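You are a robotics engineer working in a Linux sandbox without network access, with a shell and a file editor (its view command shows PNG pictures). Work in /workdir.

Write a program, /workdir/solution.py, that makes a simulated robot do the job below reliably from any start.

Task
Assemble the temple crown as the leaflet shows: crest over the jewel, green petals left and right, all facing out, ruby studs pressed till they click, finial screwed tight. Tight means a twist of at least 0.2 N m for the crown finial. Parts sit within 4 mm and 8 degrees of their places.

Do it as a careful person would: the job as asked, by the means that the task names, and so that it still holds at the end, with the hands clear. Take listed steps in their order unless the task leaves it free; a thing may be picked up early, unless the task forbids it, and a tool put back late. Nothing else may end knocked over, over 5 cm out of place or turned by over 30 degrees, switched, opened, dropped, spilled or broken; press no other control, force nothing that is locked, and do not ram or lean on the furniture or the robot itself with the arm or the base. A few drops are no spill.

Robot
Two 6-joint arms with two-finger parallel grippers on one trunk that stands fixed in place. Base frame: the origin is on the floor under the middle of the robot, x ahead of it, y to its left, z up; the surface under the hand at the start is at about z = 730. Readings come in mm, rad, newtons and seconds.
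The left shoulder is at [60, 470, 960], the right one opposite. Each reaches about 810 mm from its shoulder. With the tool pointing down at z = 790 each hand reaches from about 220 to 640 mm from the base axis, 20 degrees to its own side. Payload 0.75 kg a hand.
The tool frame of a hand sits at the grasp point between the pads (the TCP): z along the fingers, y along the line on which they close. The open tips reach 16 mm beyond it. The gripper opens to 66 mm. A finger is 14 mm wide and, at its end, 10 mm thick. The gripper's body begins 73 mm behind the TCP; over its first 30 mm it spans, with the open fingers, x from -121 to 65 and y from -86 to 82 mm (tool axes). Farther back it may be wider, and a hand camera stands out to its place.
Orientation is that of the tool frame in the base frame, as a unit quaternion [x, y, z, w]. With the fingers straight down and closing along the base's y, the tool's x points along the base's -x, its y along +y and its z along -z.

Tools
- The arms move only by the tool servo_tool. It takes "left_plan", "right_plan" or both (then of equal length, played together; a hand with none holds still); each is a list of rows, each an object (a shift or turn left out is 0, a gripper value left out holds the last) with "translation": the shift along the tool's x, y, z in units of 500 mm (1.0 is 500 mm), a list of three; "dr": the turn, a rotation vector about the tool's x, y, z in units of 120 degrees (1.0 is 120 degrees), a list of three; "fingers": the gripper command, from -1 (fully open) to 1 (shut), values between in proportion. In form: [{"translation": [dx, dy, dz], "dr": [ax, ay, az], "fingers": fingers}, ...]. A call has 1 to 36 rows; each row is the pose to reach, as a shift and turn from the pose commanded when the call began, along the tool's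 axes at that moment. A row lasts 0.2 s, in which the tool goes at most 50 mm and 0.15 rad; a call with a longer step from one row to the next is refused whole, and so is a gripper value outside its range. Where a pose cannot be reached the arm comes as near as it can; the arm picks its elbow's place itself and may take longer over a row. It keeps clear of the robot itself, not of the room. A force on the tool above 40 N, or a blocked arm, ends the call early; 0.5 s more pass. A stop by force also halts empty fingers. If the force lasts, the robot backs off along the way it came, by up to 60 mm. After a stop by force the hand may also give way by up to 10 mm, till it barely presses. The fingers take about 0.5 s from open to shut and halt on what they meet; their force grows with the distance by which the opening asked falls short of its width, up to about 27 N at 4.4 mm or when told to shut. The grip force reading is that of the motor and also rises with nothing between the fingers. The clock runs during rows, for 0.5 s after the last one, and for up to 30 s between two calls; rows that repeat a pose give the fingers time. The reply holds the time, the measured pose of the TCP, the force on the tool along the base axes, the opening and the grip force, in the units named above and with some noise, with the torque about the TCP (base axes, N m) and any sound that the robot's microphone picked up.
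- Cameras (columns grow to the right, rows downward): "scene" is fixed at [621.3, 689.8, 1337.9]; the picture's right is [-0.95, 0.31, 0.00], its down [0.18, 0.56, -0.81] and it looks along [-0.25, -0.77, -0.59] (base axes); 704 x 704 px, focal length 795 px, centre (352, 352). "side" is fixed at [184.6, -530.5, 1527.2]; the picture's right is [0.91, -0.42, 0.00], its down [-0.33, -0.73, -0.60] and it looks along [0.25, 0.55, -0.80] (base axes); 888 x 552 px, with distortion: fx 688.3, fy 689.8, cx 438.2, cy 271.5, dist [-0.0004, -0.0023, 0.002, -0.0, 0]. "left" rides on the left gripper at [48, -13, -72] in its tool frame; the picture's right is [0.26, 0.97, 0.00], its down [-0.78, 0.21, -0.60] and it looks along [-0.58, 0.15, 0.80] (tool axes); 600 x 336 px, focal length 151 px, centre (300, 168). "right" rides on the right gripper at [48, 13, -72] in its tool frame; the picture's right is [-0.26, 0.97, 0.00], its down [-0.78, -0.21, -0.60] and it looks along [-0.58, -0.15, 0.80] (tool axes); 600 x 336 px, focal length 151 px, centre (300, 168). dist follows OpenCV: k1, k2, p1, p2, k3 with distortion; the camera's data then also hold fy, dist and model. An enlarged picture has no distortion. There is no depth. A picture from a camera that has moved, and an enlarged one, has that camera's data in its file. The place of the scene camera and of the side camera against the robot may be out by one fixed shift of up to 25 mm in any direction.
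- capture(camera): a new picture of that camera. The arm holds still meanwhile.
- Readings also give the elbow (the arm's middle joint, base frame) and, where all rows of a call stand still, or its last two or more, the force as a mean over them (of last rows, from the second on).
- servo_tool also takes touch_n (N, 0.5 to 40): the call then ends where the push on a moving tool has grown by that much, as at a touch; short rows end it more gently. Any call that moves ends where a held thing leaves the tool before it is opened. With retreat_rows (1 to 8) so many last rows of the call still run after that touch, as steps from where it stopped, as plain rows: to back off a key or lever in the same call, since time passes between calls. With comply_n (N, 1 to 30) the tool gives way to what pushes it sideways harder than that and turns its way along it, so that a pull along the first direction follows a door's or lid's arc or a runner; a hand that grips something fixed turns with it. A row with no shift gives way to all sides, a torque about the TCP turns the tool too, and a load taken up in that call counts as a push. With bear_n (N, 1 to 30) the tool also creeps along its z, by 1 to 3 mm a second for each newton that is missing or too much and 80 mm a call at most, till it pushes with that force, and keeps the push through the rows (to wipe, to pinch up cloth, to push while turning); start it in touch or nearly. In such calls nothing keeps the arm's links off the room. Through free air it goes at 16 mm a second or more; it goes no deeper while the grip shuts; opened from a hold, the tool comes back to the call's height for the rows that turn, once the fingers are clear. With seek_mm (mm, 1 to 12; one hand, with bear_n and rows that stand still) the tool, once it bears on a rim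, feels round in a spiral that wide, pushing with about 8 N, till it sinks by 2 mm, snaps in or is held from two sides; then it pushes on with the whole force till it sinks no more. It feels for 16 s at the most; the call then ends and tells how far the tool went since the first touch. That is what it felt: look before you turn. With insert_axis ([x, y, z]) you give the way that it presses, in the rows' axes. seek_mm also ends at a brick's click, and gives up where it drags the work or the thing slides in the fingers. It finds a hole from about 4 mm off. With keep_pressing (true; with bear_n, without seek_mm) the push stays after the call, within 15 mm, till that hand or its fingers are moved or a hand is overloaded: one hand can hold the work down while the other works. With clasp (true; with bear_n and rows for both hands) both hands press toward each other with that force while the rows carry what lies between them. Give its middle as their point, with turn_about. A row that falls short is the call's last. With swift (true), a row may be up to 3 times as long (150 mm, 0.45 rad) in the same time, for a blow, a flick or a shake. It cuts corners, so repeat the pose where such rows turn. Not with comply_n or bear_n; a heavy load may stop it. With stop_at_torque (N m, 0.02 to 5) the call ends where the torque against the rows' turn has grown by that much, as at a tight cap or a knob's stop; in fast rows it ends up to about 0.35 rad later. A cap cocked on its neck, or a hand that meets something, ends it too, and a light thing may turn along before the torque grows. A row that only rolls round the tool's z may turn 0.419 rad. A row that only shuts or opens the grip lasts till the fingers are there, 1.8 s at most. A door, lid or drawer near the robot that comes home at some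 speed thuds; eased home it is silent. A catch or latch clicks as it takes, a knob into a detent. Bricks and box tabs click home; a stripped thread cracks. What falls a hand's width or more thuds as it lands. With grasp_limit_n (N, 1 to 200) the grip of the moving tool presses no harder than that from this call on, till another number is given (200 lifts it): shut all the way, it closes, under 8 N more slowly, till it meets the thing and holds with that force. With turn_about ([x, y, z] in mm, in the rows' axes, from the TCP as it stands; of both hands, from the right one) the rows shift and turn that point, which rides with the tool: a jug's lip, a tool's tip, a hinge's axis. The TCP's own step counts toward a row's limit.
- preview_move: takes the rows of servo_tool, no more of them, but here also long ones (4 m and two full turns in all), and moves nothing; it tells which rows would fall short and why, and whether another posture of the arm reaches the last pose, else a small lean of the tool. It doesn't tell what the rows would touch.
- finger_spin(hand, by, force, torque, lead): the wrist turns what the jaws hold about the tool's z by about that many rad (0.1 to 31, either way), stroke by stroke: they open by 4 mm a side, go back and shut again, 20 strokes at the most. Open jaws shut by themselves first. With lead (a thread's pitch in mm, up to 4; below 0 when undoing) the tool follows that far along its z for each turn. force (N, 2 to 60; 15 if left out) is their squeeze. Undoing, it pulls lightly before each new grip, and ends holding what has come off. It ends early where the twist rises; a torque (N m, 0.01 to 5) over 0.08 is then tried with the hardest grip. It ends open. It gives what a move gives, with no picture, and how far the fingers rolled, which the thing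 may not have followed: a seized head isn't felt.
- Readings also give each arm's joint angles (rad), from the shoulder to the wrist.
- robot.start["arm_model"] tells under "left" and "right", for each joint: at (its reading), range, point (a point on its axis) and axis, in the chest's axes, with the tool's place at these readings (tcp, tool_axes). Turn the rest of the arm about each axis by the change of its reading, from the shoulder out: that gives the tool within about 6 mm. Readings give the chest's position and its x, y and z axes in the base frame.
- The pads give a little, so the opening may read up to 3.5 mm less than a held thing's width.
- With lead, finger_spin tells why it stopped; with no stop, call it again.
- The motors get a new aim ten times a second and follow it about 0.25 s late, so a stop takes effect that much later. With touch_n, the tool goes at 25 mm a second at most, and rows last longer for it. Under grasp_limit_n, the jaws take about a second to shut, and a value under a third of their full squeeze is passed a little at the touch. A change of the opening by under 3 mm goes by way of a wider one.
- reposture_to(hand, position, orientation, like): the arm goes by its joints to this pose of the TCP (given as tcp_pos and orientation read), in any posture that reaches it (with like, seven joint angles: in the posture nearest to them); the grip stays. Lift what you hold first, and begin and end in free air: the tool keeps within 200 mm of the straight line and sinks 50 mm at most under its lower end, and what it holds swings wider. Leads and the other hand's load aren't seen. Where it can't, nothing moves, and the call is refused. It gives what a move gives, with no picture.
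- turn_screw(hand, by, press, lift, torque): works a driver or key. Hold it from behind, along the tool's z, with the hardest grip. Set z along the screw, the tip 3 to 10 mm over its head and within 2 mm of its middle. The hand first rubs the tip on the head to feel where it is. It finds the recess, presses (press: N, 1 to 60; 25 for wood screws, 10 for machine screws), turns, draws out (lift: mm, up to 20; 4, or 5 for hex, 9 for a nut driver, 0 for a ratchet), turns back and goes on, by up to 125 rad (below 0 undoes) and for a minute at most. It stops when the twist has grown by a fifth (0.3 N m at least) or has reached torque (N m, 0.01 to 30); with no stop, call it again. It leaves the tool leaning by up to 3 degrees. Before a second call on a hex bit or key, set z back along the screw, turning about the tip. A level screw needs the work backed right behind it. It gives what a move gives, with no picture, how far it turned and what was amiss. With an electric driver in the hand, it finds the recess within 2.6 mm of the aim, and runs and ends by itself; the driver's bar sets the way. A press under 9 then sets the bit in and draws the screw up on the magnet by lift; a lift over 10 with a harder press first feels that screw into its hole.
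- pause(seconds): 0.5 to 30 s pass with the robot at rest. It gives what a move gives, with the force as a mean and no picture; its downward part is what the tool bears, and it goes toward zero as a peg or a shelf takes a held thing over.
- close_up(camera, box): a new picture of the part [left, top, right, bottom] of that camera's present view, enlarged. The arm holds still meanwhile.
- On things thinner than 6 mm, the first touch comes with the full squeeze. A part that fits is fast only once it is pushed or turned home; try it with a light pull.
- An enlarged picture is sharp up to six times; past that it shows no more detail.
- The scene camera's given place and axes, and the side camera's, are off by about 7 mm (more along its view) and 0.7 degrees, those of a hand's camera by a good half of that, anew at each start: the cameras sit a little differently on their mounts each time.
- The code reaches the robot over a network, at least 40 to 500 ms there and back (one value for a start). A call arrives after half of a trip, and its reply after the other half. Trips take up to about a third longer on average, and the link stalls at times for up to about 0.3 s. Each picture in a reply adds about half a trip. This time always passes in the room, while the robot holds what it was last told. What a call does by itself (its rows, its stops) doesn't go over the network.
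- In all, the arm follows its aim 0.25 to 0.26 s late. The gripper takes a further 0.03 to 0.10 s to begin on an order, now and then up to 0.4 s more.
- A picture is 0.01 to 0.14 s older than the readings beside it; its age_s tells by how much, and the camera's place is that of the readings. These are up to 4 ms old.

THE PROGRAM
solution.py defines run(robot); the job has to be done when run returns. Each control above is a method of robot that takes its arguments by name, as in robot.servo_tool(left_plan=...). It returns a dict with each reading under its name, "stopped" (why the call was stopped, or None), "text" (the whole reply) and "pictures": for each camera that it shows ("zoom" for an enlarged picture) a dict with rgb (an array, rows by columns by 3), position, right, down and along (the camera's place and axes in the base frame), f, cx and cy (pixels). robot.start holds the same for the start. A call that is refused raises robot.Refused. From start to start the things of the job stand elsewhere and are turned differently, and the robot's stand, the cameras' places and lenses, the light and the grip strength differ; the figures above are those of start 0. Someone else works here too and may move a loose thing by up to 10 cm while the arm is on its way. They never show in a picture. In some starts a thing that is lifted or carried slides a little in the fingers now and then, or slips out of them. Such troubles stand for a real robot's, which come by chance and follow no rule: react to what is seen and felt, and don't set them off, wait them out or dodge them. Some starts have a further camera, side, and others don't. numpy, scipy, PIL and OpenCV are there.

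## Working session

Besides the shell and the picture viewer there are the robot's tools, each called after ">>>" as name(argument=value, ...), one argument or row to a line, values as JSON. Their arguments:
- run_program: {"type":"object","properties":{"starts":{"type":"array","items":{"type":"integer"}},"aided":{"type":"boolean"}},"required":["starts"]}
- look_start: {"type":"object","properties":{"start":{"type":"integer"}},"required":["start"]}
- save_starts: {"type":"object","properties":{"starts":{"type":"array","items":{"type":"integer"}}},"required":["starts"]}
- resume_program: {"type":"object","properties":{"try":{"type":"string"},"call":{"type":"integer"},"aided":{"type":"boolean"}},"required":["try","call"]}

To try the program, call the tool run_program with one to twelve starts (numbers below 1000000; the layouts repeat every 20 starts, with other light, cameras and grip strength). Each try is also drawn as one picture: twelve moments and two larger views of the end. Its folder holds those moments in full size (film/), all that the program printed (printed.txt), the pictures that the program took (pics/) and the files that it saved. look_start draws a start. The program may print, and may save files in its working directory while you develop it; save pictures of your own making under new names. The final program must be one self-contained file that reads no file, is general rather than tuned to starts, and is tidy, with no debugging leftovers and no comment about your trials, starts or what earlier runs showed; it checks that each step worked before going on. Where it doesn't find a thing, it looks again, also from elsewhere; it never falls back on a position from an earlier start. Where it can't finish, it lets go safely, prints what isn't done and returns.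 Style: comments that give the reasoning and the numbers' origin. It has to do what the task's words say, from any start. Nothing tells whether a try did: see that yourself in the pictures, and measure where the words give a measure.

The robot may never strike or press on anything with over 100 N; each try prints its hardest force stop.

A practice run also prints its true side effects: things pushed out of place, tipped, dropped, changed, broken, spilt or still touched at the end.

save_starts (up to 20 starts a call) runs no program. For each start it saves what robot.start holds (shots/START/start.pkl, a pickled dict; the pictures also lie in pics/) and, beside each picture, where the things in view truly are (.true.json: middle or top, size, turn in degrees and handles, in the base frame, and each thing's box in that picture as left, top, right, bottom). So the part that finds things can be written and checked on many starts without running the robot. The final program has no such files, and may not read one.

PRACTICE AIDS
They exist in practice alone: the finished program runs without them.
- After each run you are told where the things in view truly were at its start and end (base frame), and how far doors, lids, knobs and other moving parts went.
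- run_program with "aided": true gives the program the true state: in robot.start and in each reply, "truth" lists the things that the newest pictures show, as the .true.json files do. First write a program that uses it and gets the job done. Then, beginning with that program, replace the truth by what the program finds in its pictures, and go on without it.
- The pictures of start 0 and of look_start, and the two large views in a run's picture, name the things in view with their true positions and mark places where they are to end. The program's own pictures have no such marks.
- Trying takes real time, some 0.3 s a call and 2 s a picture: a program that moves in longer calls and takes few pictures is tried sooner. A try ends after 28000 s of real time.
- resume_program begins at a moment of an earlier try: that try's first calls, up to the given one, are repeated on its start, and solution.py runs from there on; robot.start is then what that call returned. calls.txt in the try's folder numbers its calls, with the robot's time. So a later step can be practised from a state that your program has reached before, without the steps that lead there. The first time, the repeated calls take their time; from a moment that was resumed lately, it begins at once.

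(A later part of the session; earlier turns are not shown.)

View /workdir/v/b.png

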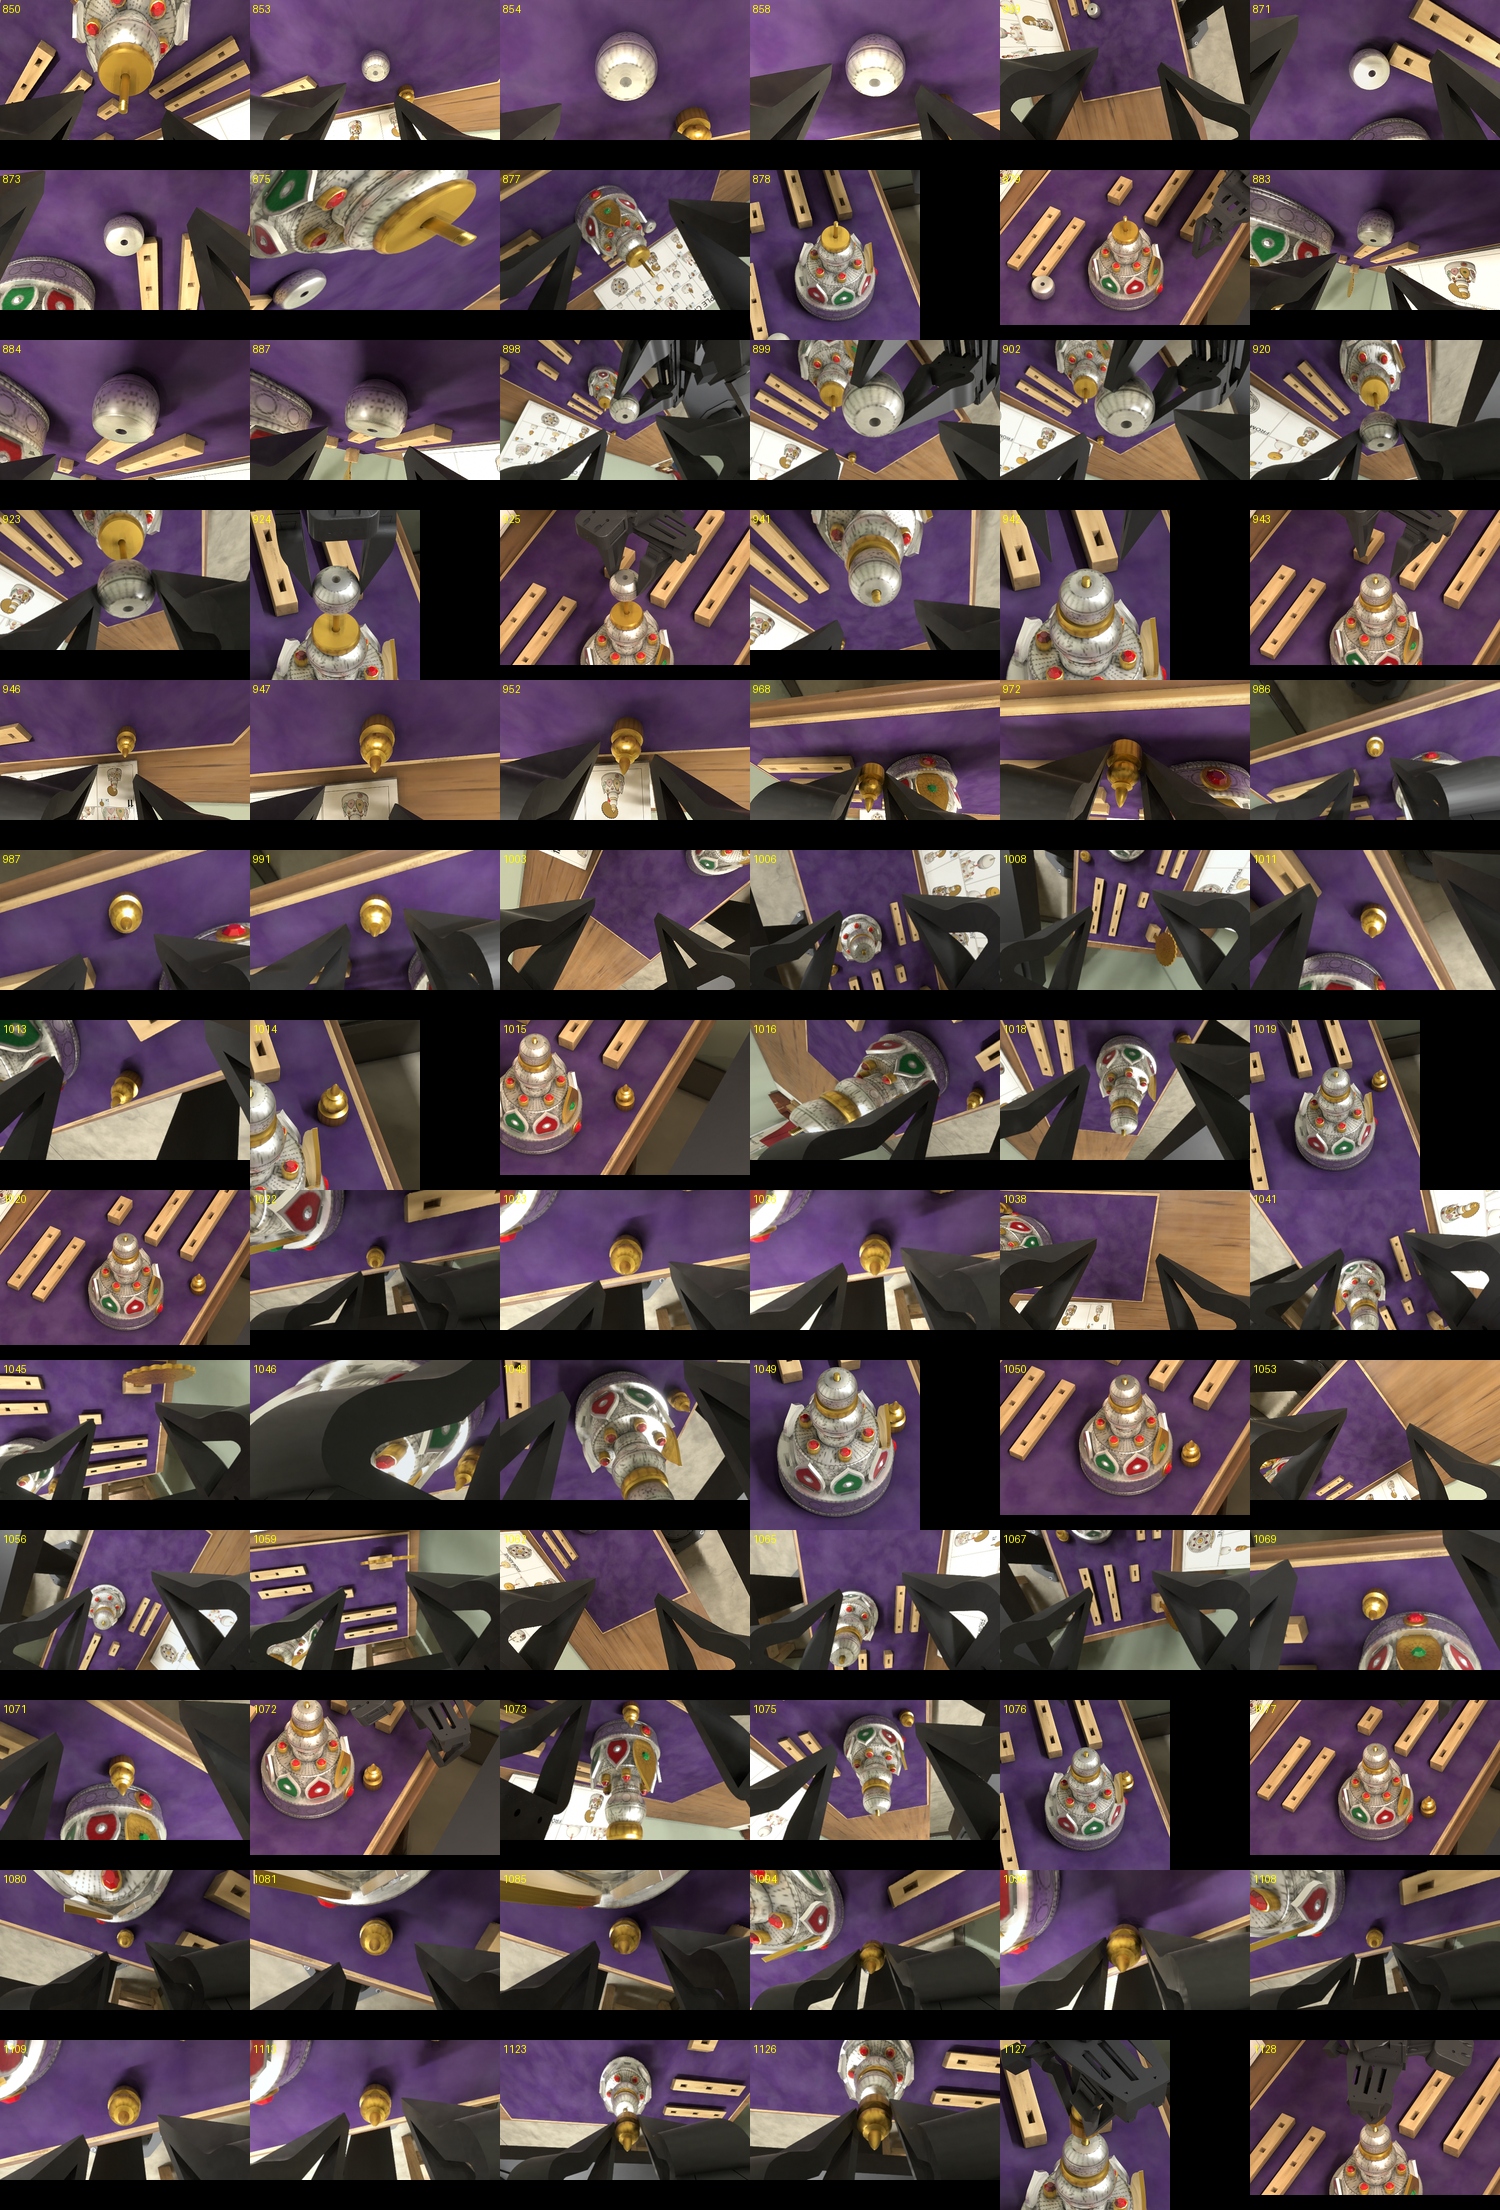

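View /workdir/v/a.png

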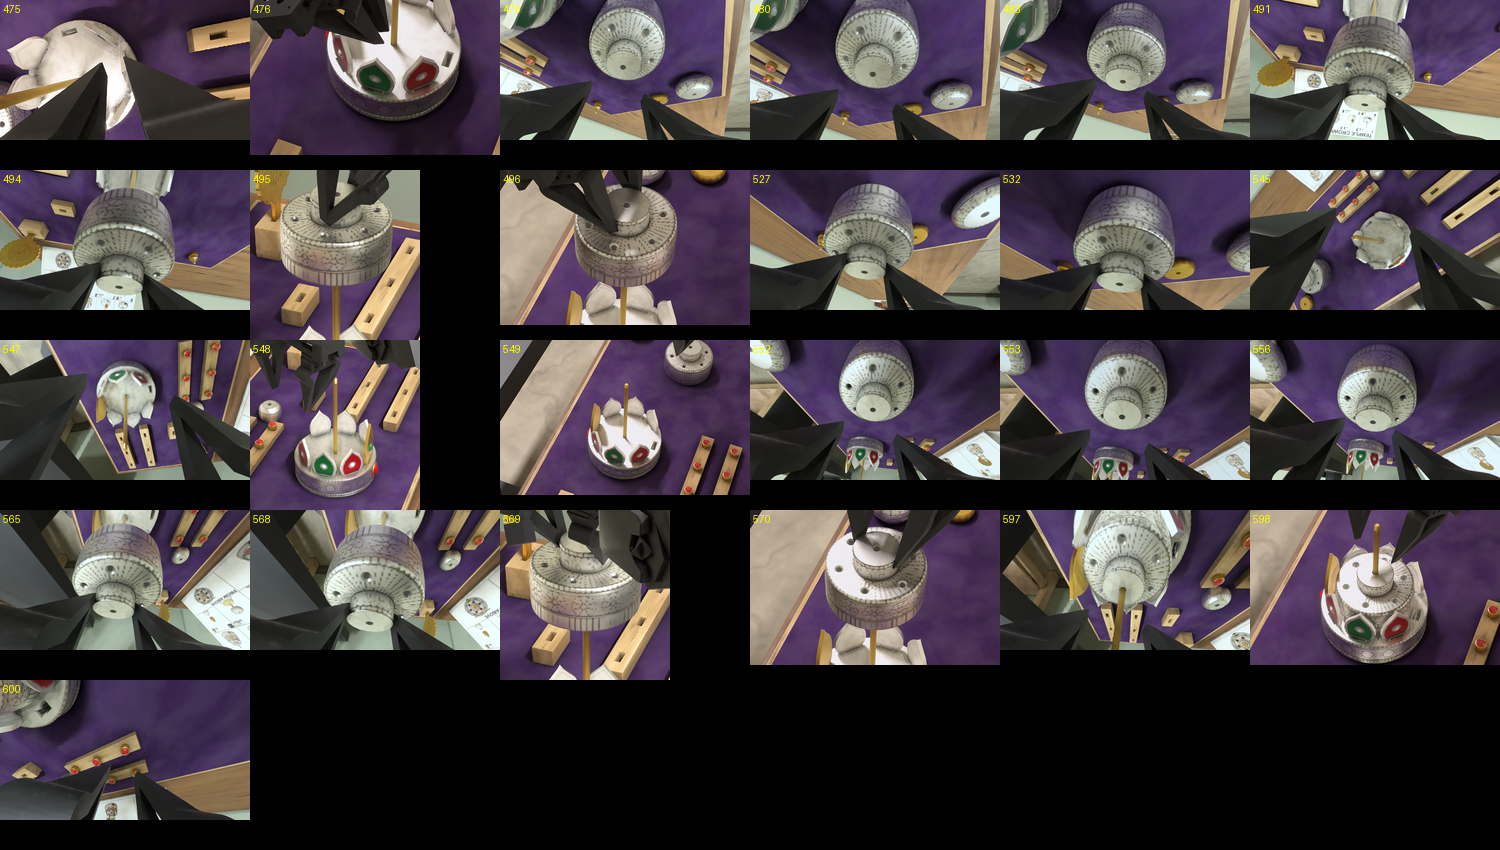

